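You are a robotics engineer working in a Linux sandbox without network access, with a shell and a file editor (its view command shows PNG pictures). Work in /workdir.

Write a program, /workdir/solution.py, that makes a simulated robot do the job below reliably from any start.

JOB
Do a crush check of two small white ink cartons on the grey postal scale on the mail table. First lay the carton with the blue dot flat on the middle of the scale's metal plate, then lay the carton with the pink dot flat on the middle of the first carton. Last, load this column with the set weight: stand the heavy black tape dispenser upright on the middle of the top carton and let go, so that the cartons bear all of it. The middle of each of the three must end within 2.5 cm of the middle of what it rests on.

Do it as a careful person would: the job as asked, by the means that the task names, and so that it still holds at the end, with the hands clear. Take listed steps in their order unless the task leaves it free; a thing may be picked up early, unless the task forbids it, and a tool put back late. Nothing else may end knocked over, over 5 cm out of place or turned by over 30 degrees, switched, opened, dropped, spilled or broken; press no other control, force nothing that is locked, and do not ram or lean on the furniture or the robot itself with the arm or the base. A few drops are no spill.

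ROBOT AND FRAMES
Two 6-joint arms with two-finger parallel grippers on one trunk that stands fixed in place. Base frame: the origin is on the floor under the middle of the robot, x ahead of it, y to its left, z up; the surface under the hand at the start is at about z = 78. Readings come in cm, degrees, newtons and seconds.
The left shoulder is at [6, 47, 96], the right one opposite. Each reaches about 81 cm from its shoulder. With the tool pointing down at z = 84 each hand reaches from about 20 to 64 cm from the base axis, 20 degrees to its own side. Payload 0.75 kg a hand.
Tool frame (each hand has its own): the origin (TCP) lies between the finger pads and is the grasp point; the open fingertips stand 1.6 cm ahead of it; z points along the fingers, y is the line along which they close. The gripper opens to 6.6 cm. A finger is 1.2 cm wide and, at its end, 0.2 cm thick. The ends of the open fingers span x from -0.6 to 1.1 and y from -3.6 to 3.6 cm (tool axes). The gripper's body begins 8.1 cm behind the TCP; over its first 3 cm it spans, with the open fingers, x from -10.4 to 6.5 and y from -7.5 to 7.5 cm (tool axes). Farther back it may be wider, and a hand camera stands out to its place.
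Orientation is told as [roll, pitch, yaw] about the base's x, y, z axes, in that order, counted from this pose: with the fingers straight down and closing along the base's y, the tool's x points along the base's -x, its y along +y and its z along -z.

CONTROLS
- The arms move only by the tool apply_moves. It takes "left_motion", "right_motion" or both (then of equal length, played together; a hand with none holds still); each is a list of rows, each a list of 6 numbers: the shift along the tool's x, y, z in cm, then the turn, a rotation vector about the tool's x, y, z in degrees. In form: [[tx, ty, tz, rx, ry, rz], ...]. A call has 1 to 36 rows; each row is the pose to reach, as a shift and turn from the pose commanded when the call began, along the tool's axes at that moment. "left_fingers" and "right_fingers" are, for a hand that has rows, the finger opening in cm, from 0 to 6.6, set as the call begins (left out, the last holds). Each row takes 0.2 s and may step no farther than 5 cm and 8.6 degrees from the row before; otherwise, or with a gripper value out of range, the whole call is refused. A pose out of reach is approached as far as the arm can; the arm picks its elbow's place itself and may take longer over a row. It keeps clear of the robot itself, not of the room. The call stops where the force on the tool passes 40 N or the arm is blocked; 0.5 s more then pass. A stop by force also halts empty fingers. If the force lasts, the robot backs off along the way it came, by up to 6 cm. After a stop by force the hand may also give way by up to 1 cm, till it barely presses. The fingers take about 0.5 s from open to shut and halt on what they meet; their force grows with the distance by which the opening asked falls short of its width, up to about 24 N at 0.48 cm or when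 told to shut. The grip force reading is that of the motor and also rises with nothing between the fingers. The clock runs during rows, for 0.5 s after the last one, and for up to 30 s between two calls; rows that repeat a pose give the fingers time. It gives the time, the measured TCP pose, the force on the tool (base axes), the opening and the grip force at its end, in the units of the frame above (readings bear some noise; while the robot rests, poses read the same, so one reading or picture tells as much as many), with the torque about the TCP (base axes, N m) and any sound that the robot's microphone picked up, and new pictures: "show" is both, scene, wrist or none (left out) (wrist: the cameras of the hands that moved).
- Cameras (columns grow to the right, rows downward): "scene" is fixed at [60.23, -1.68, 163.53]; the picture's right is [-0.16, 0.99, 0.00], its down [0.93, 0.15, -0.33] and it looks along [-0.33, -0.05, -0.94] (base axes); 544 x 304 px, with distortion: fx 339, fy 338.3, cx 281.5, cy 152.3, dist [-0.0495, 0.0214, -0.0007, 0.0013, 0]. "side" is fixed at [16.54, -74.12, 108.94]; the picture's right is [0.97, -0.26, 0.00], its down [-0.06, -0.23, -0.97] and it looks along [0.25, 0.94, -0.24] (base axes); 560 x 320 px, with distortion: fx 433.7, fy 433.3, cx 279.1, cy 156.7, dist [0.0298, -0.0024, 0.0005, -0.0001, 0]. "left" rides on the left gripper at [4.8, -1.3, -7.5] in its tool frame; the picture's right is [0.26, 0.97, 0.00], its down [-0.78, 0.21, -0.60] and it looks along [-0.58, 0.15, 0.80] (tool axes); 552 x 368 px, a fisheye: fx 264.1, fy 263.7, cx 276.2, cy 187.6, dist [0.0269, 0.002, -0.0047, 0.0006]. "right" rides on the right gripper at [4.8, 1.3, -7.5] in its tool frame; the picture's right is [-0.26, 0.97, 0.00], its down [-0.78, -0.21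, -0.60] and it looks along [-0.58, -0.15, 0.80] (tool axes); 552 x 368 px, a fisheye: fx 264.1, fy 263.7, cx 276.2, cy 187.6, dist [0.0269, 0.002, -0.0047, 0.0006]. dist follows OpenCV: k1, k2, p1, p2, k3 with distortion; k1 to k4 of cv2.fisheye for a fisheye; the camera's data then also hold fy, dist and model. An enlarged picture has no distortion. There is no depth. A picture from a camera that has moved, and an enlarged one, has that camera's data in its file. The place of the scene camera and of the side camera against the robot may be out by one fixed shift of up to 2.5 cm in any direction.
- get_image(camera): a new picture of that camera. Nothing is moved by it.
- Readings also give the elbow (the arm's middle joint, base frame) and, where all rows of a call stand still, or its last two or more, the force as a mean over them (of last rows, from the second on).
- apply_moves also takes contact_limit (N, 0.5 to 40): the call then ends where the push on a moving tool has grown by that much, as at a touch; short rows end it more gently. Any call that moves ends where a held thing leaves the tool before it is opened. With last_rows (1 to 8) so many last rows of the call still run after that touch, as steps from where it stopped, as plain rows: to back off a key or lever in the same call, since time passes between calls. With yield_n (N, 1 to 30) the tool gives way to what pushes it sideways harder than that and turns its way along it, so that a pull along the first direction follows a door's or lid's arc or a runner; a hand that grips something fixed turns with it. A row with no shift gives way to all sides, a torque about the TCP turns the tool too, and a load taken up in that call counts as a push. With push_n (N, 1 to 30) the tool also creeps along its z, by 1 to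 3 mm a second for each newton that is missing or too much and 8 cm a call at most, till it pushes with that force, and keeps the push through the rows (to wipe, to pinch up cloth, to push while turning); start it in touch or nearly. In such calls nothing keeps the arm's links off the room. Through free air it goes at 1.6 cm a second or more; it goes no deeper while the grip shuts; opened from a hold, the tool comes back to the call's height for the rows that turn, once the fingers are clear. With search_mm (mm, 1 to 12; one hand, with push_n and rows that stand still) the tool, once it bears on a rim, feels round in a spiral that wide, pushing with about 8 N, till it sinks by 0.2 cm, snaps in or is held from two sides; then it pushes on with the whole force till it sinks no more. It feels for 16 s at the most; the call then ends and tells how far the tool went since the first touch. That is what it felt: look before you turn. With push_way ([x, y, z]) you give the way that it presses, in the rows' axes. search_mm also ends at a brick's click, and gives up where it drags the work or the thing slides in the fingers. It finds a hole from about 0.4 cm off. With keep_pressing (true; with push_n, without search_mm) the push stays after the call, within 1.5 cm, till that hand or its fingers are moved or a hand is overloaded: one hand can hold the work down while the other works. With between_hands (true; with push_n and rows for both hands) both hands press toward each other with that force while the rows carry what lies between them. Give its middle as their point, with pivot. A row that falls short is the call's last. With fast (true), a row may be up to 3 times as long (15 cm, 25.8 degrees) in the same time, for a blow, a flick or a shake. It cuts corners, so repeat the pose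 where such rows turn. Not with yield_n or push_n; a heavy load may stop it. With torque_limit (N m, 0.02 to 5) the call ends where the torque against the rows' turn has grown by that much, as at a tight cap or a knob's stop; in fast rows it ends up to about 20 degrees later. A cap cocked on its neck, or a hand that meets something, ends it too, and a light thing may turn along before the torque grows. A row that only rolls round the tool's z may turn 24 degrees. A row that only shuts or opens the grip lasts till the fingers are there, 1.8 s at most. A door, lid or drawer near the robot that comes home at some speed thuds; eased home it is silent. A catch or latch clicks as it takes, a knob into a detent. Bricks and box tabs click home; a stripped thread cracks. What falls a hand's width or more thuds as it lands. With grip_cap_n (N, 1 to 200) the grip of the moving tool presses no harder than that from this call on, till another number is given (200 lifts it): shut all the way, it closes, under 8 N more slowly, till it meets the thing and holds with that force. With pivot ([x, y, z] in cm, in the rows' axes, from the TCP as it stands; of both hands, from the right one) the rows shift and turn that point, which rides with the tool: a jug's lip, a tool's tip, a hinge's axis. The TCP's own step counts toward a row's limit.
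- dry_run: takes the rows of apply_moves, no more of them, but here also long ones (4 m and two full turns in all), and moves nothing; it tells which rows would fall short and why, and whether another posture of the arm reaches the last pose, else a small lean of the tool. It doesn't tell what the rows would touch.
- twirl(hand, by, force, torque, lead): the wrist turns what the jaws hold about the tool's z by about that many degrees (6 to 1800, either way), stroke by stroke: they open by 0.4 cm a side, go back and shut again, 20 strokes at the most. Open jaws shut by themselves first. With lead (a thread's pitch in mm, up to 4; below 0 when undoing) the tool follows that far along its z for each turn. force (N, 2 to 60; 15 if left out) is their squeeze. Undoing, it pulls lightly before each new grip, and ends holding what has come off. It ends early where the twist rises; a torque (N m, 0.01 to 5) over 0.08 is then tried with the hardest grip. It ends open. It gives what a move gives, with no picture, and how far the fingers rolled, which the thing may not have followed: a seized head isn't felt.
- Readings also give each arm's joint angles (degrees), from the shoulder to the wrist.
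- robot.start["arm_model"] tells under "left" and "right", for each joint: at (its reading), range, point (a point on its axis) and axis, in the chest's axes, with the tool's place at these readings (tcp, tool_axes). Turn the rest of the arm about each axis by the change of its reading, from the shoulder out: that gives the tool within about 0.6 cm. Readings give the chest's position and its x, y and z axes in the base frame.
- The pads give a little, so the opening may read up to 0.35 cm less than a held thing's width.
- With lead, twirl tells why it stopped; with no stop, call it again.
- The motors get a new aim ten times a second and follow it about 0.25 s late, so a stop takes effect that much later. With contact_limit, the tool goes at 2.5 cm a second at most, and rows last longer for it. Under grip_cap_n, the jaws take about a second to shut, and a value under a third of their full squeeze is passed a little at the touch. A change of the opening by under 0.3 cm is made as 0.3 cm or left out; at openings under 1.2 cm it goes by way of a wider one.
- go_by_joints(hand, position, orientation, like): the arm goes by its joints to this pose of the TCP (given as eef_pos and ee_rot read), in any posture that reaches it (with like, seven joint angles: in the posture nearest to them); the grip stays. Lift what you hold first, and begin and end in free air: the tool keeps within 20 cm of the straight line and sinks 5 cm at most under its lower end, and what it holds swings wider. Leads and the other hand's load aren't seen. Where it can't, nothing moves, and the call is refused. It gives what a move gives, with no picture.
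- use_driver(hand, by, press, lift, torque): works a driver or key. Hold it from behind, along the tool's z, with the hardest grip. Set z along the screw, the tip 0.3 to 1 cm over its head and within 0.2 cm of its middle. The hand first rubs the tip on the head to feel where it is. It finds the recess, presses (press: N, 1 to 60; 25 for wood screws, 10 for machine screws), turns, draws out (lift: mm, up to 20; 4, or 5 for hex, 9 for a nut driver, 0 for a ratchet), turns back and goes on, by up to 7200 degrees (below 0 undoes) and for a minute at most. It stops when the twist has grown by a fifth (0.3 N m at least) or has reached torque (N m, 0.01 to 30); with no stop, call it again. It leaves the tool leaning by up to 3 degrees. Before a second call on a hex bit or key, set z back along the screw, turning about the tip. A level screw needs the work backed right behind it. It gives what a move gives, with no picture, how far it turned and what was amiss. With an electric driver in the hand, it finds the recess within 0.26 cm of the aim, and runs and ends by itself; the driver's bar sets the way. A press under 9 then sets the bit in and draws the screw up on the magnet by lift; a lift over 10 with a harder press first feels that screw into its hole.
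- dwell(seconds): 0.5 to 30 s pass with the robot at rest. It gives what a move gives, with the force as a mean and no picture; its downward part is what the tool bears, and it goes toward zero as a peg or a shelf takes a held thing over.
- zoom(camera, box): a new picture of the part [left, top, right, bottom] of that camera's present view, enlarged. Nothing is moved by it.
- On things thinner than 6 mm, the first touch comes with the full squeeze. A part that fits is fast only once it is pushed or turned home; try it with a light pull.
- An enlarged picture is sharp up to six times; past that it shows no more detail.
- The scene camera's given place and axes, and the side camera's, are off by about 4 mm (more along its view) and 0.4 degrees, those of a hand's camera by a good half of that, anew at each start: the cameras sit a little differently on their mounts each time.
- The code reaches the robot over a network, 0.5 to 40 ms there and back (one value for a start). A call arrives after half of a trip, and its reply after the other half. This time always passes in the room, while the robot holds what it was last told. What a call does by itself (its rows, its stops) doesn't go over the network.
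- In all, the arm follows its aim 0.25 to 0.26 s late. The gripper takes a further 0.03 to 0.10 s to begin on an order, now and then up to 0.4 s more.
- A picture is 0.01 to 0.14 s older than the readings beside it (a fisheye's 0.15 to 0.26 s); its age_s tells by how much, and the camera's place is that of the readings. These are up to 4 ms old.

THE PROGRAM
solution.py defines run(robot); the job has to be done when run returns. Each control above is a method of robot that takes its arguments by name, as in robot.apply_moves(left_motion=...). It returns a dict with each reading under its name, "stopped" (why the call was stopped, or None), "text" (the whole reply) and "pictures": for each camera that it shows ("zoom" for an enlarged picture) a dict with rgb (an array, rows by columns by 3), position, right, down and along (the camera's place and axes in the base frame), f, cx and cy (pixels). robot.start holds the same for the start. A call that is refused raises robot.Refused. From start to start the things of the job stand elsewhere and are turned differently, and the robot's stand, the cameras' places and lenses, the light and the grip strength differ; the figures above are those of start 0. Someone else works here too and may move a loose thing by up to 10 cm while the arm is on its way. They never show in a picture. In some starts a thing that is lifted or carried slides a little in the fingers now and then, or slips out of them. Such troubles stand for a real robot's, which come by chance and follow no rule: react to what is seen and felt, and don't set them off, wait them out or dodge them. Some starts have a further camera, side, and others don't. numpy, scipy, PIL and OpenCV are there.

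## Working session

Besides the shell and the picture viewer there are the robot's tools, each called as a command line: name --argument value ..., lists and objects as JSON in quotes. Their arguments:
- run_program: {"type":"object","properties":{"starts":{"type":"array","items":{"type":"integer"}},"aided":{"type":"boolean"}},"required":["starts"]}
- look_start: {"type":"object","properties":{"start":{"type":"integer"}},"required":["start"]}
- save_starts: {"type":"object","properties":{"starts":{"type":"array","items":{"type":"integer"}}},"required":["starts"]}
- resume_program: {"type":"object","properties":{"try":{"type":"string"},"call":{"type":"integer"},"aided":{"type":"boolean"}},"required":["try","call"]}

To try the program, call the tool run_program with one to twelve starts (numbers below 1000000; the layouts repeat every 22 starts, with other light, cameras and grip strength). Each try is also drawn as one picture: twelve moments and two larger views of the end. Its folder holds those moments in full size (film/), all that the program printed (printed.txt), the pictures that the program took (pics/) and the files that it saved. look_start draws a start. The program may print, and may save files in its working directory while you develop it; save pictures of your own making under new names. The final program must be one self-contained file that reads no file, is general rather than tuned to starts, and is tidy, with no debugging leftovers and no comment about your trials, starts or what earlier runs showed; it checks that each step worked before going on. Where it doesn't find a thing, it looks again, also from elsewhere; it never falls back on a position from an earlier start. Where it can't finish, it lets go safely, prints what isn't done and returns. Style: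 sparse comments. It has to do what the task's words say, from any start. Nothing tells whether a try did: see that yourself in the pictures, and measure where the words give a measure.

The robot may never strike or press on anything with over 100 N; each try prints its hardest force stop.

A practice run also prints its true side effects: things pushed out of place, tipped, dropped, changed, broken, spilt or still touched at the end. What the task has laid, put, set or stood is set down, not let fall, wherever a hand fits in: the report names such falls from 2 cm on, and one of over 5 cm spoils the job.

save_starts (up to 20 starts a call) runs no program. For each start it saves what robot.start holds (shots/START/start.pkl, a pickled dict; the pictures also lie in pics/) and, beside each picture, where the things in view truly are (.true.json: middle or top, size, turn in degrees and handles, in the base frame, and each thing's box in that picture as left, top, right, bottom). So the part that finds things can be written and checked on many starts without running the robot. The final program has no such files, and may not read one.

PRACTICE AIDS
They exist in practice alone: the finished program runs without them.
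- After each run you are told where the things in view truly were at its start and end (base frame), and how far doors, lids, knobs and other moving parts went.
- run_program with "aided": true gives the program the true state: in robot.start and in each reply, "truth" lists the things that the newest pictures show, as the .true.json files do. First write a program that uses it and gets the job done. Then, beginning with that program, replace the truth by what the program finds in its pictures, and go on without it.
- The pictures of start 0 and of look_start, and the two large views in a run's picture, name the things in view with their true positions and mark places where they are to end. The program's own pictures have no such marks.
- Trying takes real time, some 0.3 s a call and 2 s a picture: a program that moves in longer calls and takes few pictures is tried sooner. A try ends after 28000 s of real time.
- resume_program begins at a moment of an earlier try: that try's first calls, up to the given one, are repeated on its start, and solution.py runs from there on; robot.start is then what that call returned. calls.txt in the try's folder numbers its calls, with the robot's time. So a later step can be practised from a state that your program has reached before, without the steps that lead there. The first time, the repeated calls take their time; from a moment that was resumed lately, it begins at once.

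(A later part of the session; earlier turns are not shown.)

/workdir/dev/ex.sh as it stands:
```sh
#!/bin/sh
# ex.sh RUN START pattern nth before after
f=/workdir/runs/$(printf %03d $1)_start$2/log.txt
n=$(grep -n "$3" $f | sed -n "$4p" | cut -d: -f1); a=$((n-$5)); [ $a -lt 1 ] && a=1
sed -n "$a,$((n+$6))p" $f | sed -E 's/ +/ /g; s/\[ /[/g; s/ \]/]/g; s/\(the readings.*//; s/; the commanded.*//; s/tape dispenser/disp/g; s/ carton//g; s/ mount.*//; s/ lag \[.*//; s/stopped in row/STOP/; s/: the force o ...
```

```bash
cd /workdir/runs; for d in 042_*; do echo $d; grep -E "^plan pull|PRINT no way" $d/log.txt; done; cd ../dev; sed -n 420,735p core.py
```

```text
042_start156
plan pull pink carton right x-2.7 z2.4 p51 h48 c14.1 from (56.9,2.9,78.2 y-1 t0.0) to (54.8,-0.6,78.2 y-1 t0.0)
plan pull pink carton right x-2.7 z2.4 p45 h48 c9.2 from (56.9,0.9,78.2 y-1 t0.0) to (54.9,-2.5,78.2 y-1 t0.0)
042_start167
plan pull pink carton left x5.5 z2.4 p51 h0 c5.0 from (56.9,6.0,78.2 y-0 t0.0) to (54.0,4.4,78.2 y-0 t0.0)
plan pull pink carton left x5.5 z2.4 p51 h0 c4.0 from (56.6,6.0,77.8 y-0 t0.0) to (53.8,4.4,77.8 y-0 t0.0)
042_start168
plan pull blue carton right x5.5 z2.4 p20 h-0 c1.8 from (42.5,-5.4,77.8 y0 t0.0) to (36.8,-2.2,77.8 y0 t0.0)
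plan pull blue carton right x5.5 z2.4 p20 h-0 c1.8 from (42.7,-5.3,77.9 y0 t0.0) to (37.0,-2.0,77.9 y0 t0.0)
plan pull pink carton right x-2.7 z2.4 p51 h48 c13.7 from (59.1,1.0,78.3 y-1 t0.0) to (57.1,-2.5,78.3 y-1 t0.0)
plan pull pink carton right x-2.7 z2.4 p51 h48 c14.4 from (58.5,1.9,77.6 y-1 t0.0) to (56.5,-1.5,77.6 y-1 t0.0)
plan pull pink carton right x0.0 z2.4 p45 h48 c8.9 from (56.5,-1.5,77.3 y-1 t0.0) to (55.5,-3.2,77.3 y-1 t0.0)
042_start175
plan pull pink carton left x5.5 z2.4 p45 h-22 c4.1 from (55.1,2.2,78.3 y-0 t0.0) to (49.5,-1.0,78.3 y-0 t0.0)
plan pull pink carton left x5.5 z2.4 p45 h-22 c4.9 from (54.8,1.8,78.0 y-0 t0.0) to (49.1,-1.5,78.0 y-0 t0.0)
042_start178
plan pull pink carton left x5.1 z2.4 p51 h-22 c7.4 from (56.3,2.9,78.1 y-1 t0.0) to (50.6,-0.3,78.1 y-1 t0.0)
plan pull pink carton right x-2.7 z2.4 p51 h48 c14.0 from (56.9,2.7,77.6 y-1 t0.0) to (54.9,-0.7,77.6 y-1 t0.0)
plan pull pink carton right x-2.7 z2.4 p45 h48 c10.8 from (57.0,1.0,78.2 y-1 t0.0) to (54.9,-2.4,78.2 y-1 t0.0)
042_start189
plan pull pink carton left x5.5 z2.4 p51 h-0 c4.9 from (56.9,6.0,78.1 y-1 t0.0) to (51.3,2.8,78.1 y-1 t0.0)
plan pull pink carton left x5.5 z2.4 p51 h-0 c4.0 from (56.6,5.9,77.9 y-1 t0.0) to (53.8,4.3,77.9 y-1 t0.0)
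042_start190
plan pull blue carton right x5.5 z2.4 p20 h0 c1.8 from (42.5,-5.0,78.0 y0 t0.0) to (36.8,-1.8,78.0 y0 t0.0)
plan pull blue carton right x5.5 z2.4 p20 h0 c1.8 from (42.8,-5.2,77.9 y0 t0.0) to (37.2,-1.9,77.9 y0 t0.0)
plan pull blue carton right x5.5 z2.4 p33 h0 c1.9 from (42.8,-5.2,77.9 y0 t0.0) to (37.2,-1.9,77.9 y0 t0.0)
plan pull pink carton right x-2.7 z2.4 p51 h48 c13.6 from (58.7,1.5,78.1 y1 t0.0) to (56.7,-2.0,78.1 y1 t0.0)
PRINT no way to take the pink carton
plan pull pink carton right x-2.7 z2.4 p51 h48 c13.8 from (59.1,1.3,78.0 y0 t0.0) to (57.2,-2.2,78.0 y0 t0.0)
plan pull pink carton right x-2.7 z2.4 p51 h48 c13.3 from (58.4,1.9,77.6 y0 t0.0) to (56.5,-1.6,77.6 y0 t0.0)
plan pull pink carton right x-0.0 z2.4 p45 h48 c9.1 from (56.5,-1.6,77.2 y0 t0.0) to (55.5,-3.3,77.2 y0 t0.0)
042_start197
plan pull pink carton left x5.5 z2.4 p45 h-22 c4.6 from (55.3,2.1,78.0 y-0 t0.0) to (49.6,-1.1,78.0 y-0 t0.0)
plan pull pink carton left x5.5 z2.4 p45 h-22 c5.9 from (54.8,1.8,77.9 y-0 t0.0) to (52.0,0.2,77.9 y-0 t0.0)
plan pull pink carton left x5.5 z2.4 p45 h-22 c5.3 from (51.8,0.6,78.1 y-0 t0.0) to (48.9,-1.0,78.1 y-0 t0.0)
plan pull pink carton left x5.5 z2.4 p45 h-22 c3.7 from (51.6,0.2,78.1 y-0 t0.0) to (45.1,0.2,78.1 y-0 t0.0)
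        points, tangents = along(np.insert(path, 1, y, axis=1), spacing)
        facing = (np.cross(tangents, (0, 1, 0)) * unit(points - eye)).sum(1) > 0.2
        return points[facing], tangents[facing]

    def edges(self, eye):
        side = self.half - self.rounding
        loop = np.vstack([self.wall, self.wall[:1]])
        lines = [np.insert(loop, 1, y, axis=1) for y in (-side, side)]
        lines += [[(x, -side, z), (x, side, z)] for x, z in self.wall[[0, -1]]]
        knobs = [np.array([x, y, z]) for x, z in self.wall[[0, 1, 2, -3, -2, -1]] for y in (-side, side)]
        return [self.outline("rim", lines, self.rounding, eye, DARKER, 0.7, knobs)] + self.tape_edges(eye)

    def tape_edges(self, eye):
        (cx, cz, r), (ex, ez), h = self.roll, self.tape_end, self.tape_half
        edges = []
        for s in (-1, 1):
            points, tangents = self.tape(s * h, eye)
            sight = unit(points - eye)
            beside = points[:, [0, 2]] + sight[:, [0, 2]] * (0.3 / np.maximum(abs(sight[:, 1:2]), 0.1))
            on_roll = (s * sight[:, 1] < 0.02) & (np.hypot(*(beside - (cx, cz)).T) < r + 0.7)
            edges.append(Edges("mark", points, tangents, np.tile((0.0, s, 0.0), (len(points), 1)), YELLOWER).only(~on_roll))
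        across = np.linspace(-0.8 * h, 0.8 * h, 6)[:, None] * (0, 1, 0)
        toward, spread = np.arctan2(eye[2] - cz, eye[0] - cx), np.arccos(min(1.0, r / np.hypot(eye[0] - cx, eye[2] - cz)))
        back, front = (np.array([np.cos(a), 0.0, np.sin(a)]) for a in (toward + spread, toward - spread))
        ends = [((cx, 0, cz) + r * back, back)] if back[0] < -0.3 else []
        ends += [((cx, 0, cz) + r * front, front)] if front[0] < 0.15 else [((ex, 0, ez), (1.0, 0.0, 0.0))]
        return edges + [Edges("end", point + across, np.tile((0.0, 1.0, 0.0), (6, 1)), np.tile(outward, (6, 1)), YELLOWER)
                        for point, outward in ends]

    def tint(self, view, T):
        eye = apply(inv(T), view.position)
        if self.distance(eye) < 4:
            return 1.0
        tape = view.sample(apply(T, self.tape(0, eye)[0]))
        wall = view.sample(apply(T, np.vstack([np.insert(self.wall[1:-3], 1, y, axis=1) for y in (-2.4, 2.4)])))
        return np.clip((tape - wall) @ YELLOWER / (tape.mean() + 60) / 0.1, 0, 1) * (wall.mean() < tape.mean())

    def likeness(self, plan):
        yellow = plan.rgb @ np.float32(YELLOWER)
        grey = plan.rgb.mean(-1)

        def score(yaw):
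            def part(image, x0, x1, y0, y1):
                return plan.mean(image, lambda x, y: (x > x0) & (x < x1) & (y > y0) & (y < y1), yaw)
            strip = np.minimum(part(yellow, -5, 0, -0.7, 0.7), part(yellow, 0, 5, -0.7, 0.7))
            light = part(grey, -5, 5, -0.7, 0.7)
            flanks = [(-5, 5, -2.3, -1.3), (-5, 5, 1.3, 2.3)]
            beside = np.maximum(*(part(yellow, *f) for f in flanks))
            dark = np.minimum(*(part(grey, *f) for f in flanks))
            return (strip - beside) / (light + 60) * np.clip(3 * (1 - dark / (light + 1)), 0, 1)

        return plan.best_turn(score, np.arange(0, 180, 9))

    def guesses(self, view, mark, slack):
        for s, half in product((0, 2.5, -2.5), (0, 180)):
            T = mark @ flat(0, 0, 0, half) @ pose((s, 0, 0))
            yield fit(view, Tape(self), T, T, (5, 5, 0.1, 0.1, 0.1, 20)).pose


class Toppled(Thing):
    """The dispenser on its side, with its top toward `side` * y. `turn` is the dispenser's own frame in this one.

    A push along `arc` tips it back onto its base, to `standing`.
    """
    sure, certain, blur = 0.5, 0.8, 1.5
    reaches = (2.0, 1.6, 1.2) + Thing.reaches
    mark_height, look_height = 3.9, 4.0

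    def __init__(self, dispenser, side):
        super().__init__(dispenser.name)
        self.dispenser, self.side = dispenser, side
        self.turn = pose(dispenser.half * UP, (-90 * side, 0, 0))
        self.hub = np.array([dispenser.roll[0], side * dispenser.roll[1], 0])
        self.standing = pose((0, -side * dispenser.half, 0))
        self.arc = [pose((1.5, side * y, z)) for y, z in
                    ((5, 4.6), (3.5, 4.6), (2, 5.5), (0.4, 5.9), (-1.4, 5.9), (-2.5, 6.5), (-3.5, 8))]
        self.leans = [(fingers_at(0, 0, 0, turn - 90 * side, 25 * (abs(turn) < 70)), 0.02 * abs(turn))
                      for turn in range(-180, 180, 30)]
        self.holds = [(fingers_at(1.5, 1.7 * side, 4.3, heading, pitch), 0) for heading, pitch in product((0, 180), (5, 25))]

    def distance(self, points):
        return self.dispenser.distance(apply(inv(self.turn), points))

    @staticmethod
    def yellow(rgb):
        return (rgb[..., :2].min(-1) - rgb[..., 2]) / (rgb.mean(-1) + 60)

    def ring(self, radius, z):
        a = np.linspace(0, np.pi, 25)
        return self.hub + np.c_[radius * np.cos(a), self.side * radius * np.sin(a), np.full(25, z)]

    def edges(self, eye):
        loop = np.vstack([self.dispenser.wall, self.dispenser.wall[:1]]) * (1, self.side)
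        return [self.outline("rim", [np.insert(loop, 2, z, axis=1) for z in (0.5, 5.26)], 0.5, eye, DARKER),
                self.outline("mark", [self.ring(3.33, z) for z in (1.89, 3.87)], 0, eye, YELLOWER)]

    def tint(self, view, T):
        tape = view.sample(apply(T, self.ring(2.8, 3.87)[6:-6]))
        wall = max(view.sample(apply(T, [(x, 1.5 * self.side, 5.76)])).mean() for x in (-5, 0, 5))
        return np.clip(self.yellow(tape) / 0.1, 0, 1) * (wall < tape.mean())

    def likeness(self, plan):
        grey, yellow = plan.rgb.mean(-1), self.yellow(plan.rgb)

        def score(yaw):
            def arc(inner, outer):
                return plan.mean(yellow, lambda x, y: (np.hypot(x, y) > inner) & (np.hypot(x, y) < outer) & (self.side * y > 1.3), yaw)
            wall = plan.mean(grey, lambda x, y: (x > -3) & (abs(self.side * y + 2.2) < 1), yaw)
            return (arc(2, 3.2) - arc(4, 5)) * np.clip(1 - wall / (grey.mean() + 20), 0.05, 1)

        return plan.best_turn(score, np.arange(0, 360, 15))

    def guesses(self, view, mark, slack):
        return [mark @ flat(0, 0, 0, turn) @ pose(-self.hub) for turn in (0, -12, 12, -24, 24)]


class Scale(Thing):
    """Its origin lies under the middle of the plate, with the panel toward -x."""
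    size = (18.0, 20.0, 4.4)
    sure, certain = 0.65, 0.75
    reaches = (2.2, 1.8, 1.5, 1.2) + Thing.reaches
    mark_at, mark_height = -12.2, 3.1
    display = (-13.45, -10.95, -3.2, 3.2)

    def distance(self, points):
        body = box_distance(points, (-14.3, -9.3, 0.7), (8.3, 9.3, 2.3)) - 0.7
        buttons = box_distance(points, (-13.7, -9, 2), (-10.7, 9, 4))
        return np.min([body, buttons, box_distance(points, (-9, -10, 3.9), (9, 10, 4.4))], 0)

    def edges(self, eye):
        lines = [rectangle(-14.3, 8.3, -9.3, 9.3, z) for z in (0.7, 2.3)]
        return [painted("mark", rectangle(*self.display, self.mark_height), 0.4, LIGHTER),
                painted("rim", rectangle(-9, 9, -10, 10, 4.4), 0.8, ANY),
                self.outline("foot", lines, 0.7, eye, DARKER, 0.3)]

    def likeness(self, plan):
        grey = np.log(plan.rgb.mean(-1) + 15)

        def score(yaw):
            def part(x0, x1, y0, y1):
                return plan.mean(grey, lambda x, y: (x > x0) & (x < x1) & (y > y0) & (y < y1), yaw)
            lit = np.minimum(part(-1, 1, -2.9, 0), part(-1, 1, 0, 2.9))
            panel = np.max([part(-2.3, -1.5, -3, 3), part(1.5, 2.3, -3, 3),
                            part(-1.2, 1.2, -4.5, -3.5), part(-1.2, 1.2, 3.5, 4.5)], 0)
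            return lit - panel

        return plan.best_turn(score, np.arange(0, 180, 9))

    def guesses(self, view, mark, slack):
        return [mark @ flat(0, 0, 0, half + turn) @ pose((-self.mark_at, 0, 0)) for turn in (0, -6, 6, -12, 12) for half in (0, 180)]


# ---------------------------------------------------------------- finding things

class Plan:
    """A view resampled on a level plane, as seen from straight above."""
    cell = 0.25

    def __init__(self, view, z, area):
        self.xs, self.ys = np.arange(area[0], area[1], self.cell), np.arange(area[2], area[3], self.cell)
        x, y = np.meshgrid(self.xs, self.ys, indexing="ij")
        pixels = view.project(np.stack([x, y, np.full_like(x, z)], -1))
        self.rgb, self.seen = view.colours(pixels), view.shows(pixels)

    def mean(self, image, inside, yaw=0.0):
        x, y = np.mgrid[-24:25, -24:25] * self.cell
        c, s = np.cos(np.radians(yaw)), np.sin(np.radians(yaw))
        kernel = inside(c * x + s * y, c * y - s * x).astype(np.float32)
        return cv2.filter2D(image, -1, kernel / kernel.sum())

    @staticmethod
    def best_turn(score, yaws):
        scores = np.array([score(yaw) for yaw in yaws])
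        return scores.max(0), yaws[scores.argmax(0)]

    def peaks(self, score, count):
        score = np.where(self.seen, score, -1).astype(np.float32)
        least = max(0.012, 0.3 * score.max())
        for _ in range(count):
            i, j = np.unravel_index(score.argmax(), score.shape)
            if score[i, j] < least:
                return
            yield i, j
            cv2.circle(score, (int(j), int(i)), int(4 / self.cell), -1, -1)


class Trace:
    """The edges of a thing at a pose, with the picture's contrast across them."""

    def __init__(self, view, thing, T, reach):
        groups = thing.edges(apply(inv(T), view.position))

        def joined(value):
            return np.concatenate([value(g) for g in groups])

        points = joined(lambda g: g.points)
        pixels = view.project(apply(T, points))
        ahead = view.project(apply(T, points + 0.05 * joined(lambda g: g.tangents))) - pixels
        out = view.project(apply(T, points + 0.05 * joined(lambda g: g.outward))) - pixels
        ahead = unit(ahead)
        normals = ahead[:, ::-1] * (1, -1)
        normals *= np.sign((normals * out).sum(1))[:, None]
        # Edges that are nearer than the thing's origin are searched in wider steps.
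        nearness = np.linalg.norm(T[:3, 3] - view.position) / np.linalg.norm(apply(T, points) - view.position, axis=1)
        normals *= np.maximum(1, nearness / 1.2)[:, None] ** 1.5
        keep = view.shows(pixels, apply(T, points))
        self.all_names = joined(lambda g: np.full(len(g.points), g.name))
        self.names, self.points, self.pixels, self.normals = (a[keep] for a in (self.all_names, points, pixels, normals))
        self.weights = joined(lambda g: np.full(len(g.points), g.weight))[keep]
        if not keep.any():
            return
        inner = joined(lambda g: np.tile(g.inner, (len(g.points), 1)))[keep]
        self.offsets = np.arange(-np.ceil(reach) - 1, np.ceil(reach) + 1.1, 0.5)
        across = self.pixels[:, None] + self.normals[:, None] * self.offsets[:, None]
        colours = np.mean([view.colours(across + k * ahead[keep][:, None]) for k in (-2, -1, 0, 1, 2)], 0)
        step = colours[:, :-4] - colours[:, 4:]
        self.offsets = self.offsets[2:-2]
        signed = (step * inner[:, None]).sum(-1)
        contrast = np.where(inner.any(1)[:, None], signed, np.linalg.norm(step, axis=-1) / 1.7)
        self.contrast = contrast / (colours.mean((1, 2))[:, None] + 60) * view.shows(across[:, 2:-2], apply(T, self.points)[:, None])

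    def nearest(self, reach):
        """Offset and contrast of the most likely edge across each point."""
        c = self.contrast
        peak = (c[:, 1:-1] >= c[:, :-2]) & (c[:, 1:-1] >= c[:, 2:])
        merit = np.sqrt(np.maximum(c[:, 1:-1], 0)) * peak * np.exp(-0.7 * (self.offsets[1:-1] / reach) ** 2)
        rows, k = np.arange(len(c)), merit.argmax(1) + 1
        a, b, d = c[rows, k - 1], c[rows, k], c[rows, k + 1]
        fine = np.clip(0.25 * (d - a) / (2 * b - a - d + 1e-9), -0.5, 0.5)
        return self.offsets[k] + fine, b * (merit.max(1) > 0)


class Sighting:
    """A fitted pose, with the share of the thing's edges that the picture bears out."""

    def __init__(self, view, thing, T):
        self.pose = T
        close = max(thing.blur, 0.07 * view.pixels_per_cm(T[:3, 3]))
        trace = Trace(view, thing, T, 3 * close)
        self.quality = self.mark = self.rim = self.tint = self.shown = 0.0
        if len(trace.points) < 20:
            return
        offsets, contrast = trace.nearest(3 * close)
        good = (abs(offsets) < close) * np.clip(contrast / 0.02, 0, 1)
        self.mark, self.rim = (good[trace.names == n].sum() / max(12, (trace.names == n).sum()) for n in ("mark", "rim"))
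        self.shown = len(trace.points) / len(trace.all_names)
        self.tint = thing.tint(view, T)
        ends = ((abs(offsets) < 2.5 * close) * np.clip(contrast / 0.02, 0, 1))[trace.names == "end"]
        self.quality = self.mark * self.rim * self.tint * (min(1.0, 0.4 + 0.75 * ends.mean()) if len(ends) else 1.0)


def fit(view, thing, start, prior, slack):
    """Pull the pose onto the picture's edges. `slack` is how far each of its six values may leave the prior."""
    T = start
    for reach in thing.reaches:
        reach = max(2.0, reach * view.pixels_per_cm(T[:3, 3]))
        trace = Trace(view, thing, T, reach)
        if len(trace.points) < 20:
            break
        offsets, contrast = trace.nearest(reach)
        trust = trace.weights * np.clip(contrast / 0.05, 0, 1)
        moved = [view.project(apply(nudged(T, 0.01 * e), trace.points)) - trace.pixels for e in np.eye(6)]
        J = np.stack([(m * trace.normals).sum(1) / 0.01 for m in moved], 1) / np.square(trace.normals).sum(1)[:, None]
        hold = 1 / np.square(slack)
        step = np.zeros(6)
        for width in (0.6, 0.4, 0.3, 0.25):
            w = trust / (1 + ((offsets - J @ step) / (width * reach)) ** 2) ** 2 / max(1.0, reach / 3) ** 2
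            step = np.linalg.solve((J.T * w) @ J + np.diag(hold), (J.T * w) @ offsets + hold * difference(prior, T))
        T = nudged(T, step)
    return Sighting(view, thing, T)


def best_fit(view, thing, guesses, slack, least_shown=0.0, z=None):
    """The best of the fits from several guesses, or None. With z, the thing is expected level at that height."""
    best = None
    for guess in guesses:
        seen = fit(view, thing, guess, guess if z is None else levelled(guess, z), slack)
        if seen.shown > least_shown and (best is None or seen.quality > best.quality + 0.03):
            best = seen
            if best.quality > thing.certain:
                break
    return best


def near(T):
    return [pose(shift) @ T for shift in np.vstack([np.zeros(3), 0.5 * np.eye(3), -0.5 * np.eye(3)])]


def search(view, thing, area, z, slack):
    """The best sighting of a thing that stands at height z within area (x0, x1, y0, y1), or None."""
    plan = Plan(view, z + thing.mark_height, area)
    score, yaws = thing.likeness(plan)
    guesses = (guess for i, j in plan.peaks(score, 3)
               for guess in thing.guesses(view, flat(plan.xs[i], plan.ys[j], z, yaws[i, j]), slack))
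    seen = best_fit(view, thing, guesses, slack, 0.45, z)
    if seen and 0.3 < seen.quality < thing.certain:
        return best_fit(view, thing, near(seen.pose), slack, 0.45, z)
    return seen


def search_aslant(view, carton, area, z):
    """The same for a carton that leans on something."""
    plan = Plan(view, z + carton.mark_height, area)
    starts = (pose((plan.xs[i], plan.ys[j], z + carton.mark_height), (25 * np.cos(a), 25 * np.sin(a), 0)) @ pose(-carton.mark_height * UP)
              for i, j in plan.peaks(carton.likeness(plan)[0], 2) for a in np.arange(6) * np.pi / 3)
    dots = (fit(view, carton.dot, T, T, (3, 3, 3, 8, 8, 0.1)) for T in starts)
    guesses = (dot.pose @ flat(0, 0, 0, turn) for dot in dots if dot.mark * dot.tint > 0.5 for turn in range(0, 180, 20))
    return best_fit(view, carton, guesses, (5, 5, 3, 12, 12, 20), 0.45)


# ---------------------------------------------------------------- arms

FULL_OPEN = 6.6
WRIST = 20.0
REACH = 58.5
MOST_LAG = 4.8
```

```bash
cd /workdir/dev; ./ex.sh 042 190 "no way" 1 22 22; sed -n 735,1050p core.py
```

```text
MOST_LAG = 4.8


class Setback(Exception):
    """A step did not work out. The job goes on from what is seen next."""


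def tool_pose(position, orientation):
    return pose(position, Rotation.from_euler("xyz", orientation, degrees=True).as_rotvec(degrees=True)) @ TOOL_DOWN


def pinched(T):
    """A thing's pose in the tool's frame, made square and central between the shut fingers."""
    x, y = unit(T[:3, 0] * (1, 0, 1)), unit(T[:3, 1] * (0, 1, 0))
    return np.vstack([np.c_[x, y, np.cross(x, y), T[:3, 3] * (1, 0, 1)], (0, 0, 0, 1)])


def finger_points(side, opening, levels, across=2):
    """Points round one finger, at levels measured up from its tip."""
    return [(x, side * (opening / 2 + y), TIP[2] - u) for u in levels
            for x in np.linspace(-0.15 - 0.33 * u, 0.85 + 0.33 * u, across)
            for y in (0.085 * u, min(0.22 + 0.43 * u, 2.7))]


class Fingertips(Thing):
    """The outline of the open fingertips in the hand's own camera."""
    reaches = (0.5, 0.4, 0.3, 0.2, 0.1, 0.05)

    def edges(self, eye):
        lines = [("rim", (-1.12, 3.555, -1.445), (-0.13, 3.3, 1.555), (-1, -1, 0), 0.2),
                 ("mark", (-0.13, 3.3, 1.555), (0.82, 3.3, 1.555), (0, 0, 1), 0.12),
                 ("rim", (0.85, 3.5, 1.555), (1.45, 4.79, -1.445), (1, 1, 0), 0.2)]
        edges = []
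        for mirror in np.array([(1, 1, 1), (1, -1, 1)], float):
            for name, a, b, outward, spacing in lines:
                points, tangents = along([a * mirror, b * mirror], spacing)
                edges.append(Edges(name, points, tangents, np.tile(outward * mirror, (len(points), 1)), DARKER))
        return edges


class Link:
    """The robot, with its newest readings."""

    def __init__(self, robot):
        self.robot, self.now = robot, dict(robot.start)

    def call(self, name, **arguments):
        try:
            reply = getattr(self.robot, name)(**arguments)
        except self.robot.Refused as refusal:
            raise Setback(f"{name} was refused: {refusal}") from None
        self.now.update(reply)
        return reply

    def picture(self, camera, box=None):
        if box:
            return self.call("zoom", camera=camera, box=box)["pictures"]["zoom"]
        return self.call("get_image", camera=camera)["pictures"][camera]


class Arm:
    """One arm.

    Its joints stick, so every command leads each joint by the lag last seen on it.
    The hand is turned from its reading by `error`, which the pictures tell.
    The shoulder can raise a heavy load up to a lever of `strength`, and lower it from farther out.
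    """
    joints = [0, 1, 3, 4, 5, 6]
    heavy_lag = np.array([[0, -1.4, -0.5, 0, -0.1, 0], [0, -0.5, -0.1, 0, 0, 0]])

    def __init__(self, link, side):
        self.link, self.side = link, side
        model = link.now["arm_model"][side]
        chest = np.array(link.now["chest position"])
        self.zero = np.array(model["at"])[self.joints]
        self.pivots = np.array(model["point"])[self.joints] + chest
        self.axes = unit(np.array(model["axis"])[self.joints])
        self.tcp = np.array(model["tcp"]) + chest
        self.shoulder = self.pivots[1]
        self.error, self.strength = np.zeros(6), 53.0
        self.aim, self.aim_known = self.reading, False
        self.lag = np.array([[-0.2, -1.6, -0.5, -0.2, -0.4, -0.3], [0.2, 0.6, 0.6, 0.2, 0.3, 0.2]])
        self.mount, self.mount_quality = np.eye(4), 0.0
        self.lens = View(link.now["pictures"][side])
        self.lens.move(inv(self.reading))
        self.white = self.lens.white
        lens_y = self.lens.position[1]
        self.body = np.vstack([box_points((-2, -7.5, -10), (2, 7.5, -7.1)),
                               box_points((3.9, lens_y - 1.4, -9.6), (6.5, lens_y + 1.4, -7.3)),
                               box_points((-11.3, -2.5, -13.4), (-4, 2.5, -9.2), 2),
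                               box_points((-3.5, -3.5, -22), (3.5, 3.5, -10), 4)])
        self.open_hand, self.shut_hand = (
            np.vstack([self.body] + [finger_points(s, opening, np.arange(0, 7.1, 0.5), 4) for s in (-1, 1)])
            for opening in (FULL_OPEN, 0))
        self.load, self.held, self.unloaded_lag = None, None, self.lag

    def read(self, name):
        return self.link.now[f"{self.side}_{name}"]

    @property
    def reading(self):
        return tool_pose(self.read("eef_pos"), self.read("ee_rot"))

    @property
    def tool(self):
        return nudged(self.reading, self.error)

    @property
    def angles(self):
        return np.array(self.read("joint angles"))[self.joints]

    def bearing(self, point):
        return np.degrees(np.arctan2(point[1] - self.shoulder[1], point[0] - self.shoulder[0]))

    def stretch(self, T):
        """From the shoulder to the wrist, with the tool at T."""
        return T[..., :3, 3] - WRIST * T[..., :3, 2] @ pose(turn=self.error[3:])[:3, :3] - self.shoulder

    def lever(self, T):
        """How far out from the shoulder the weight of hand and load acts, with the tool at T."""
        return sum(np.linalg.norm(way[..., :2], axis=-1) for way in (self.stretch(T), T[..., :3, 3] - self.shoulder)) / 2

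    def spare(self, T):
        """Reach left over with the tool at T; negative also where the wrist would be wound too far."""
        stretch = self.stretch(T)
        wound = (unit(stretch[..., :2]) * unit(-T[..., :2, 0])).sum(-1) < -0.15
        return np.where(wound, -99, REACH - np.linalg.norm(stretch, axis=-1))

    def holding(self, T):
        """The tool's pose that has the load at T, as nearly as the hand may lean."""
        tool = T @ inv(self.held)
        return leaning(tool, np.clip(pitch_of(tool), 0, 40))

    @property
    def upright(self):
        """The tool's pose here, with any load level."""
        return self.holding(levelled(self.tool @ self.held)) if self.load else self.tool

    @property
    def swing(self):
        """How far an end of a light load sinks if it swings round a hold off its middle."""
        return 0 if self.load.heavy else np.clip(4 * abs(apply(inv(self.held), PADS)[0]) - 3, 0, 5)

    def jacobian(self, angles):
        T, pivots, axes = np.eye(4), [], []
        for pivot, axis, angle in zip(self.pivots, self.axes, angles - self.zero):
            pivots.append(apply(T, pivot))
            axes.append(T[:3, :3] @ axis)
            T = T @ pose(pivot, axis * angle) @ pose(-pivot)
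        return np.vstack([np.radians(np.cross(axes, apply(T, self.tcp) - pivots)).T, np.transpose(axes)])

    @staticmethod
    def in_joints(J, step):
        return np.linalg.solve(J.T @ J + 1e-5 * np.eye(6), J.T @ step)

    def anchor(self):
        """Make the commanded pose known exactly. Only in free air."""
        if self.aim_known:
            return
        position = np.add(self.read("eef_pos"), UP).round(2).tolist()
        orientation = list(self.read("ee_rot"))
        try:
            reply = self.link.call("go_by_joints", hand=self.side, position=position, orientation=orientation,
                                   like=list(self.read("joint angles")))
        except Setback:
            return
        self.aim, self.aim_known = tool_pose(position, orientation), not reply["stopped"]

    def slack(self):
        return self.in_joints(self.jacobian(self.angles), difference(self.aim, self.reading))

    def send(self, poses, **options):
        for k in range(0, len(poses), 36):
            part = poses[k:k + 36]
            rows = [np.r_[D[:3, 3], turn_of(D)].tolist() for D in inv(self.aim) @ np.array(part)]
            reply = self.link.call("apply_moves", **{f"{self.side}_motion": rows}, **options)
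            self.aim = part[-1]
            if reply["stopped"] or "as far as the arm can" in reply["text"]:
                self.aim, self.aim_known = self.reading, False
                raise Setback(f"the {self.side} arm " + ("was stopped" if reply["stopped"] else "fell short"))

    def follow(self, path, learn=True):
        """Take the tool through the path's poses, one a row."""
        angles, here, slack = self.angles, self.reading, self.slack().clip(-MOST_LAG, MOST_LAG)
        J, poses, run = self.jacobian(angles), [], np.zeros(6)
        for T in (nudged(T, -self.error) for T in path):
            step = self.in_joints(J, difference(T, here))
            rising, moving = step > 0, abs(step) > 0.04
            lead = np.where(rising, np.maximum(self.lag[1], slack), np.minimum(self.lag[0], slack))
            slack = np.where(moving, lead, slack)
            if not poses:
                poses.append(nudged(here, J @ slack))
            run = np.where(moving, np.where(run * step > 0, run, 0) + step, run)
            angles, here = angles + step, T
            J = self.jacobian(angles)
            poses.append(nudged(T, J @ slack))
        before = self.angles
        self.send(self.in_short_rows(poses + poses[-1:]))
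        if learn:
            if self.tool[2, 3] > path[-1][2, 3] + 0.9 and self.read("ft_force")[2] > 10:
                raise Setback(f"the {self.side} hand has met something")
            slack = self.slack()
            for j in np.flatnonzero((abs(run) > 0.15) & (abs(self.angles - before) > 0.15)):
                way = int(run[j] > 0)
                change = 0.7 * (slack[j] - self.lag[way, j])
                self.lag[way, j] += change
                self.lag[1 - way, j] += 0.4 * change
            self.lag = np.sort(self.lag.clip(-MOST_LAG, MOST_LAG), 0)

    def in_short_rows(self, poses):
        rows, last = [], self.aim
        for T in poses:
            step = difference(T, last)
            n = int(max(np.linalg.norm(step[:3]) / 4.5, np.linalg.norm(step[3:]) / 8)) + 1
            rows += between(last, T, np.arange(1, n + 1) / n)
            last = T
        return rows

    def move(self, targets, pace, learn=True):
        """Straight moves at about `pace` cm a row, each eased at both ends."""
        path = [self.tool]
        for target in targets:
            step = difference(target, path[-1])
            n = int(max(np.linalg.norm(step[:3]) / pace, np.linalg.norm(step[3:]) / (2 * pace))) + 1
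            t = np.arange(1, n + 1) / n
            if n > 3:
                t = np.arange(1, n + 3) / (n + 2)
                t = 0.5 * t + 0.25 * (1 - np.cos(np.pi * t))
            path += between(path[-1], target, t)
        self.follow(path[1:], learn)

    def miss(self, target):
        """How far the fingertips are from where the target has them, in the target's axes."""
        return apply(inv(target) @ self.tool, TIP) - TIP

    def settle(self, target, within, tries=4):
        for _ in range(tries):
            if (abs(self.miss(target)) < within).all() and np.linalg.norm(difference(target, self.tool)[3:]) < 1.5:
                return
            self.move([target], 0.7)

    def rise(self, target):
        """Go up to a pose. False if the arm stays well below it."""
        for _ in range(2):
            self.move([target], 0.7 if target[2, 3] < self.tool[2, 3] + 3 else 1.5)
            if self.tool[2, 3] > target[2, 3] - 0.6:
                return True
        return self.tool[2, 3] > target[2, 3] - 1.0

    def touch_down(self, target, deepest):
        """Lower the tool in small steps to the target and beyond, till it is held up. False if it never is."""
        height, free = self.tool[2, 3] - target[2, 3], []
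        while height > -deepest:
            height -= 0.4
            self.follow([raised(target, height)], learn=False)
            behind, force = self.tool[2, 3] - target[2, 3] - height, self.read("ft_force")[2]
            if behind > 0.75 or (behind > 0.3 and free and force > max(free) + 2.5):
                return True
            if behind < 0.2:
                free.append(force)
        return False

    def ease(self):
        """Take the strain off the joints where they stand."""
        self.send(self.in_short_rows([nudged(self.reading, self.jacobian(self.angles) @ self.lag.mean(0))]))

    def fingers(self, opening):
        self.send([self.aim] * 5, **{f"{self.side}_fingers": opening})

    def grips(self):
        return 5.2 < self.read("opening") < 6.3 and self.read("grip_force") > 8

    def check_grip(self):
        """Shut the fingers again if their grip has slackened, and make sure that they still have the load."""
        if not self.grips():
            self.fingers(0)
        if not self.grips():
            raise Setback(f"the {self.load.name} has slipped")

    def holds_barely(self):
        """Whether the load has slid far out of the fingers, or has turned too far to be set down level."""
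        return (apply(inv(self.held), TIP)[2] > self.load.lip - (2.1 if self.load.heavy else 0.9)
                or tilt_of(self.upright @ self.held) > 8)

    def pinches(self):
        return self.read("opening") > 0.8 and self.read("grip_force") > 8

    def look(self, points=None):
        """A view from the hand, enlarged round the points if any are given."""
        box = None
        if points is not None:
            tips = [(0, -4.5, 0), (0, 4.5, 0), (-1, 0, 0)]
            box = self.lens.box_round(np.vstack([apply(inv(self.tool), points), tips]))
        view = View(self.link.picture(self.side, box), True, self.white if box or self.load else None)
        self.white = view.white
        reading, opening = self.reading, self.read("opening")
        if opening > FULL_OPEN - 0.1 and self.mount_quality < 0.95:
            tips = fit(view, Fingertips("fingertips"), reading @ self.mount, reading, (0.3, 0.3, 0.3, 0.02, 0.02, 0.02))
            if tips.quality > max(0.7, self.mount_quality):
                self.mount, self.mount_quality = inv(reading) @ tips.pose, tips.quality
        view.move(self.tool @ inv(reading @ self.mount))
        view.hide_fingers(self.tool, opening)
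        return view

    def straighten(self, view, seen, yaw=None):
        """Learn the hand's error from a thing seen that stands level, at a known yaw if one is given."""
        level = flat(*seen[:3, 3], yaw_of(seen) if yaw is None else yaw)
        before = self.tool
        error = np.r_[0, 0, 0, turn_of(level @ inv(seen) @ pose(turn=self.error[3:]))]
        if np.linalg.norm(error[3:5]) < 11:
            self.error = np.r_[error[:5], error[5].clip(-8, 8)]
        change = self.tool @ inv(before)
        view.move(change)
        return change @ seen

grep: /workdir/runs/034_start190/log.txt: No such file or directory
sed: can't read /workdir/runs/034_start190/log.txt: No such file or directory
```

```bash
cd /workdir/dev; sed -n 1050,1330p core.py
```

```text
# ---------------------------------------------------------------- planning

class Room:
    """What is known of the table. The machines behind the scale count as one wall."""

    def __init__(self):
        self.scale = Scale("scale")
        self.layers = [Carton("blue carton", (-1.0, 0.0, 1.0)), Carton("pink carton", (1.0, -1.0, 0.0)),
                       Dispenser("tape dispenser")]
        self.things = [self.scale] + self.layers
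        self.front, self.back = 29.0, 62.0

    def bound(self):
        x = self.scale.pose[0, 3]
        self.front, self.back = x - 22, x + 12

    def others(self, thing=None):
        return [other for other in self.things if other is not thing and other.pose is not None]

    def distance(self, points, skip=None):
        """From each point to the nearest thing, or to the robot's own platform."""
        platform = box_distance(points, (-50, -70, 0), (18, 70, 84))
        return np.min([platform] + [other.distance(apply(inv(other.pose), points)) for other in self.others(skip)], 0)

    def clearance(self, points, skip=None):
        return min(self.distance(points, skip).min(), self.back - points[:, 0].max())

    def margin(self, points):
        """How far the points stay within the free strip of table beside the scale."""
        return np.minimum(self.back - points[..., 0], points[..., 1] - self.scale.pose[1, 3] + 38).min(-1)

    def way_out(self, thing, at):
        """The shift that draws a thing out from under the machines' handles."""
        return pose((min(0, self.back - 2 - apply(at, thing.hull())[:, 0].max()), 0, 0))

    def support(self, thing):
        return self.things[self.things.index(thing) - 1]

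    def bearers(self, thing):
        """The things on which this one may have come to rest."""
        return [other for other in self.others(thing) if not (other.lost or isinstance(other, Dispenser))]

    def floor(self, thing, point):
        return max([TABLE] + [other.top()[2, 3] for other in self.bearers(thing) if other.under(point)])

    def above(self, thing):
        """What lies on a thing, topmost first."""
        def covers(other):
            points = apply(inv(thing.pose) @ other.pose, other.hull(1.5))
            return points[:, 2].mean() > thing.size[2] and (abs(points[:, :2]) < np.divide(thing.size[:2], 2)).all(1).any()

        return sorted(filter(covers, self.others(thing)), key=lambda other: -other.pose[2, 3])

    def correct(self, thing, T, but=None):
        """Give a thing a better pose; what lies on it goes along."""
        for other in self.above(thing):
            if other is not but:
                other.pose = T @ inv(thing.pose) @ other.pose
        thing.pose = T

    def found(self, thing, T):
        if thing is self.scale and thing.pose is not None:
            self.correct(thing, T)
        thing.pose, thing.lost = T, False

    def seated(self, thing):
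        """Whether a thing stands as it should, and all under it too."""
        if thing is self.scale:
            return not thing.lost
        support = self.support(thing)
        return (not (thing.lost or thing.fell) and self.seated(support) and tilt_of(thing.pose) < 7
                and apart(thing.pose, support.pose) < (2.3 if thing.heavy or self.above(thing) else 1.7)
                and abs(thing.pose[2, 3] - support.top()[2, 3]) < 1.2)

    def loose(self):
        return [thing for thing in self.layers if not self.seated(thing)]


class Move:
    """A thing taken with `grip`, the tool's pose on it, and carried or pulled to `goal`."""

    def __init__(self, kind, arm, thing, grip, goal, cost):
        self.kind, self.arm, self.thing, self.grip, self.goal, self.cost = kind, arm, thing, grip, goal, cost
        self.tries = 0


def cheapest(moves):
    return min((move for move in moves if move and move.cost < np.inf), key=lambda move: move.cost, default=None)


def one_per_lean(holds):
    """The cheapest hold for each direction of the tool, cheapest first."""
    best = {}
    for grip, cost in sorted(holds, key=lambda hold: hold[1]):
        best.setdefault(tuple(grip[:3, 2].round(2)), (grip, cost))
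    return list(best.values())


class Planner:
    """Chooses the next move: onto the column, or first to a place from which that can be done."""

    def __init__(self, room, arms, stacker, failed):
        self.room, self.arms, self.stacker, self.failed = room, arms, stacker, failed

    def next_move(self):
        room = self.room
        thing, *rest = room.loose()
        middle = room.support(thing).top()[:3, 3]
        for other in sorted(rest, key=lambda other: -other.pose[2, 3]):
            if other in room.above(thing) or other.distance(apply(inv(other.pose), [middle]))[0] < thing.size[0] / 2 + 3:
                return self.relay(other, away_from=thing)
        move = self.stack(thing, thing.pose) if self.stacker in self.arms else None
        if move is None or move.cost > 2.5:
            move = cheapest([move, self.relay(thing)])
        if move is None or move.cost > 4:
            move = cheapest([move, self.pull(thing)])
        for other in sorted(rest, key=lambda other: apart(other.pose, thing.pose)):
            if move is None and apart(other.pose, thing.pose) < 20:
                move = self.relay(other, away_from=thing)
        return move

    def cost(self, arm, thing, T, hand, margin=0.6):
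        gap = self.room.clearance(apply(T, hand), thing) - margin if arm.spare(T) > 0 else 0
        if gap <= 0:
            return np.inf
        failures = sum(apart(T, F) < 1 and np.linalg.norm(difference(T, F)[3:]) < 6 for F in self.failed)
        return self.strain(arm, thing, T) + 1.5 * max(0, 0.8 - gap) + failures

    @staticmethod
    def strain(arm, thing, T):
        short = np.maximum(0, thing.spare - arm.spare(T))
        return 0.3 * short + 2.5 * np.maximum(0, short - 0.55 * thing.spare) + 0.3 * Planner.overload(arm, thing, T)

    @staticmethod
    def overload(arm, thing, T):
        return 0.3 * thing.heavy * np.maximum(0, arm.lever(T) - arm.strength + 2.5)

    def slides(self, arm, thing, at, grip):
        """Shifts along the table that bring a heavy thing to where the arm can lift it, each with its clearance."""
        room, T = self.room, at @ grip
        hull = apply(at, thing.hull(2.5))
        least = min(1.5, room.distance(hull, thing).min() - 0.1)
        for turn in (0, -15, 15, -30, 30, -45, 45) if at[2, 3] < TABLE + 1.5 else ():
            length = (arm.lever(T) - arm.strength + 1) / np.cos(np.radians(turn))
            way = flat(0, 0, 0, arm.bearing(T[:3, 3]) + turn)[:3, 0]
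            shifts = [pose(-s * way) for s in np.linspace(0, length, 5)[1:]]
            end = apply(shifts[-1], hull)
            if end[:, 0].mean() < room.front + 3 or room.margin(end) < min(1.5, room.margin(hull)):
                continue
            gap = min(room.distance(apply(shift, hull), thing).min() for shift in shifts)
            if gap > least and all(self.cost(arm, thing, shift @ T, arm.open_hand, 0.3) < np.inf for shift in shifts):
                yield min(gap, 3.5), shifts[-1]

    def grips(self, arm, thing, at):
        """The ways in which an arm can take the thing at a pose, with their costs."""
        out = self.room.way_out(thing, at)
        for grip, cost in thing.holds:
            if (arm.spare(at @ grip) > 0 and thing.distance(apply(grip, arm.body)).min() > 0.6
                    and apply(at @ grip, arm.open_hand)[:, 2].min() > apply(at, thing.hull())[:, 2].min()):
                total = cost + self.cost(arm, thing, at @ grip, arm.open_hand) + self.overload(arm, thing, at @ grip)
                if out[0, 3] < 0 and self.room.distance(apply(out @ at @ grip, arm.open_hand), thing).min() < 0.3:
                    total += 2
                excess = thing.heavy * (arm.lever(at @ grip) - arm.strength)
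                if total < np.inf and excess > 0 and not any(self.slides(arm, thing, at, grip)):
                    total += 1 + excess if excess < 3 else np.inf
                if total < np.inf:
                    yield grip, total

    def stack(self, thing, at):
        arm, support = self.stacker, self.room.support(thing)
        top = support.top()[:3, 3]
        yaw = arm.bearing(top) if support is self.room.scale else yaw_of(support.pose)
        return cheapest(Move("stack", arm, thing, grip, goal, cost + self.cost(arm, thing, goal @ grip, arm.body))
                        for grip, cost in self.grips(arm, thing, at) for goal in (flat(*top, yaw), flat(*top, yaw + 180)))

    def spots(self, thing, away_from):
        """Free places on the table beside the scale, with a cost for crowding."""
        room, middle = self.room, self.room.scale.pose[1, 3]
        spots = np.array([flat(x, y, TABLE, yaw) for x in np.arange(room.front + 4.5, room.back - 6, 2)
                          for y in np.arange(middle - 33, middle - 11, 1.5) for yaw in range(-180, 180, 15)])
        points = np.einsum("sij,pj->spi", spots[:, :3, :3], thing.hull(2.5)) + spots[:, None, :3, 3]
        gap = np.minimum(room.distance(points, thing).min(1), room.margin(points))
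        if away_from:
            gap = np.minimum(gap, away_from.distance(apply(inv(away_from.pose), points)).min(1) - 5)
        free = gap > 2.2
        overhang = room.front - points[free, :, 0].min(1)
        return spots[free], 0.5 * np.maximum(0, 4 - gap[free]) + 0.1 * np.maximum(0, overhang + 1)

    def relay(self, thing, away_from=None, takes=None):
        """Put a thing on a free place: one from which it can be stacked, or at need any away from another thing."""
        takes = takes or {arm: list(self.grips(arm, thing, thing.pose)) for arm in self.arms}
        if not any(takes.values()):
            return None
        spots, crowding = self.spots(thing, away_from)
        later = np.min([cost + self.strain(self.stacker, thing, spots @ grip) + self.overload(self.stacker, thing, spots @ grip)
                        for grip, cost in one_per_lean(thing.holds)], 0)
        turn = abs(wrapped(np.degrees(np.arctan2(spots[:, 1, 0], spots[:, 0, 0])) - yaw_of(thing.pose)))
        way = np.linalg.norm(spots[:, :2, 3] - thing.pose[:2, 3], axis=1)
        effort = 1.2 + crowding + 0.005 * turn + 0.02 * way
        moves = []
        for arm, holds in takes.items():
            for grip, cost in one_per_lean(holds)[:4]:
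                for k in np.argsort(effort + later + self.strain(arm, thing, spots @ grip))[:4]:
                    then = self.stack(thing, spots[k])
                    total = cost + effort[k] + self.cost(arm, thing, spots[k] @ grip, arm.open_hand)
                    total += then.cost if then else 5 if away_from else np.inf
                    moves.append(Move("relay", arm, thing, grip, spots[k], total))
        return cheapest(moves)

    def hooks(self, thing, side):
        """Ways to set the shut fingertips just over the top edge on one side of a carton, cheapest first."""
        at = levelled(thing.pose) @ flat(0, 0, thing.size[2], side)
        depth, width = thing.size[:2] if side % 180 == 0 else thing.size[1::-1]
        hooks = []
        for arm, beyond, share, turn, pitch in product(self.arms, (1, 0.6), (0, -0.3, 0.3, -0.42, 0.42),
                                                       (0, -22, 22, -42, 42), (20, 33, 45, 51)):
            T = at @ fingers_at(depth / 2 + beyond, share * width, 0, turn, pitch)
            cost = self.cost(arm, thing, raised(T, -0.4), arm.shut_hand, 0.1) + 3 * (1 - beyond) + 6 * share ** 2
            cost += 0.012 * (pitch + abs(turn)) + 0.1 * max(0, pitch - 45)
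            if cost < np.inf and self.cost(arm, thing, raised(T, thing.look_height), arm.open_hand, 0.1) < np.inf:
                hooks.append((cost, T, arm))
        return sorted(hooks, key=lambda hook: hook[0])

    def pull(self, thing):
        """Draw a carton by its top edge to where it can be taken, or toward the open table."""
        if not isinstance(thing, Carton):
            return None
        room, start = self.room, thing.pose
        hull = apply(start, thing.hull(1.5))
        least = min(2.5, room.distance(hull, thing).min() - 0.1)
        open_table = flat(room.front + 9, room.scale.pose[1, 3] - 22, TABLE, 0)
        moves = []
        for side, longest in ((0, 6.5), (90, 4), (180, 6.5), (270, 4)):
            hooks = self.hooks(thing, side)[:4]
            for turn, length in product((0, -30, 30), (longest / 2, longest)) if hooks else ():
                way = flat(0, 0, 0, yaw_of(start) + side + turn)[:3, 0]
                shifts = [pose(-s * way) for s in np.linspace(0, length, 5)[1:]]
                if apply(shifts[-1], hull)[:, 0].min() < room.front or any(
                        room.distance(apply(shift, hull), thing).min() < least for shift in shifts):
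                    continue
                goal = shifts[-1] @ start
                then = self.stack(thing, goal)
                later = min([6 + 0.2 * apart(goal, open_table), then.cost if then else np.inf]
                            + [3 + cost for arm in self.arms for _, cost in self.grips(arm, thing, goal)])
                for cost, T, arm in hooks:
                    if all(self.cost(arm, thing, shift @ T, arm.shut_hand, 0.1) < np.inf for shift in shifts):
                        moves.append(Move("pull", arm, thing, inv(start) @ T, goal, 1.2 + cost + later + 0.01 * abs(turn)))
                        break
        return cheapest(moves)

    def righting(self, thing, lying):
        """Tip a toppled dispenser upright, or first slide it to where that can be done."""
        room, at, hull = self.room, lying.pose, thing.hull(2.5)

        def options(kind, grips, way, goal):
            for arm, (grip, cost) in product(self.arms, grips):
                hand = arm.shut_hand if kind == "tip" else arm.open_hand
                yield Move(kind, arm, thing, grip, goal, cost + max(self.cost(arm, thing, T @ grip, hand, 0.2) for T in way))

        def free(T, least):
            points = apply(T, hull)
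            return min(room.distance(points, thing).min(), room.margin(points)) > least and points[:, 0].mean() > room.front + 3

        least = min(0.5, room.distance(apply(thing.pose, hull), thing).min() - 0.1)
        moves = []
        for length, heading in [(0, 0), *product((3, 5, 7, 10), range(0, 360, 30))]:
            goal = pose(length * flat(0, 0, 0, heading)[:3, 0]) @ at
            tip = free(goal @ lying.standing, 0.8) and cheapest(options("tip", lying.leans, goal @ lying.arc, goal))
            if tip and length == 0:
                return tip
            if tip and free(goal @ lying.turn, least) and free(goal @ lying.standing, 1.5):
                for move in options("slide", lying.holds, between(at, goal, (0, 0.5, 1)), goal):
                    move.cost += tip.cost + 0.1 * length
                    moves.append(move)
        return cheapest(moves)

# ---------------------------------------------------------------- the job

WORK_AREA = (24, 70, -48, 38)
FROM_SCENE = (5, 5, 0.7, 0.7, 0.7, 20)
```

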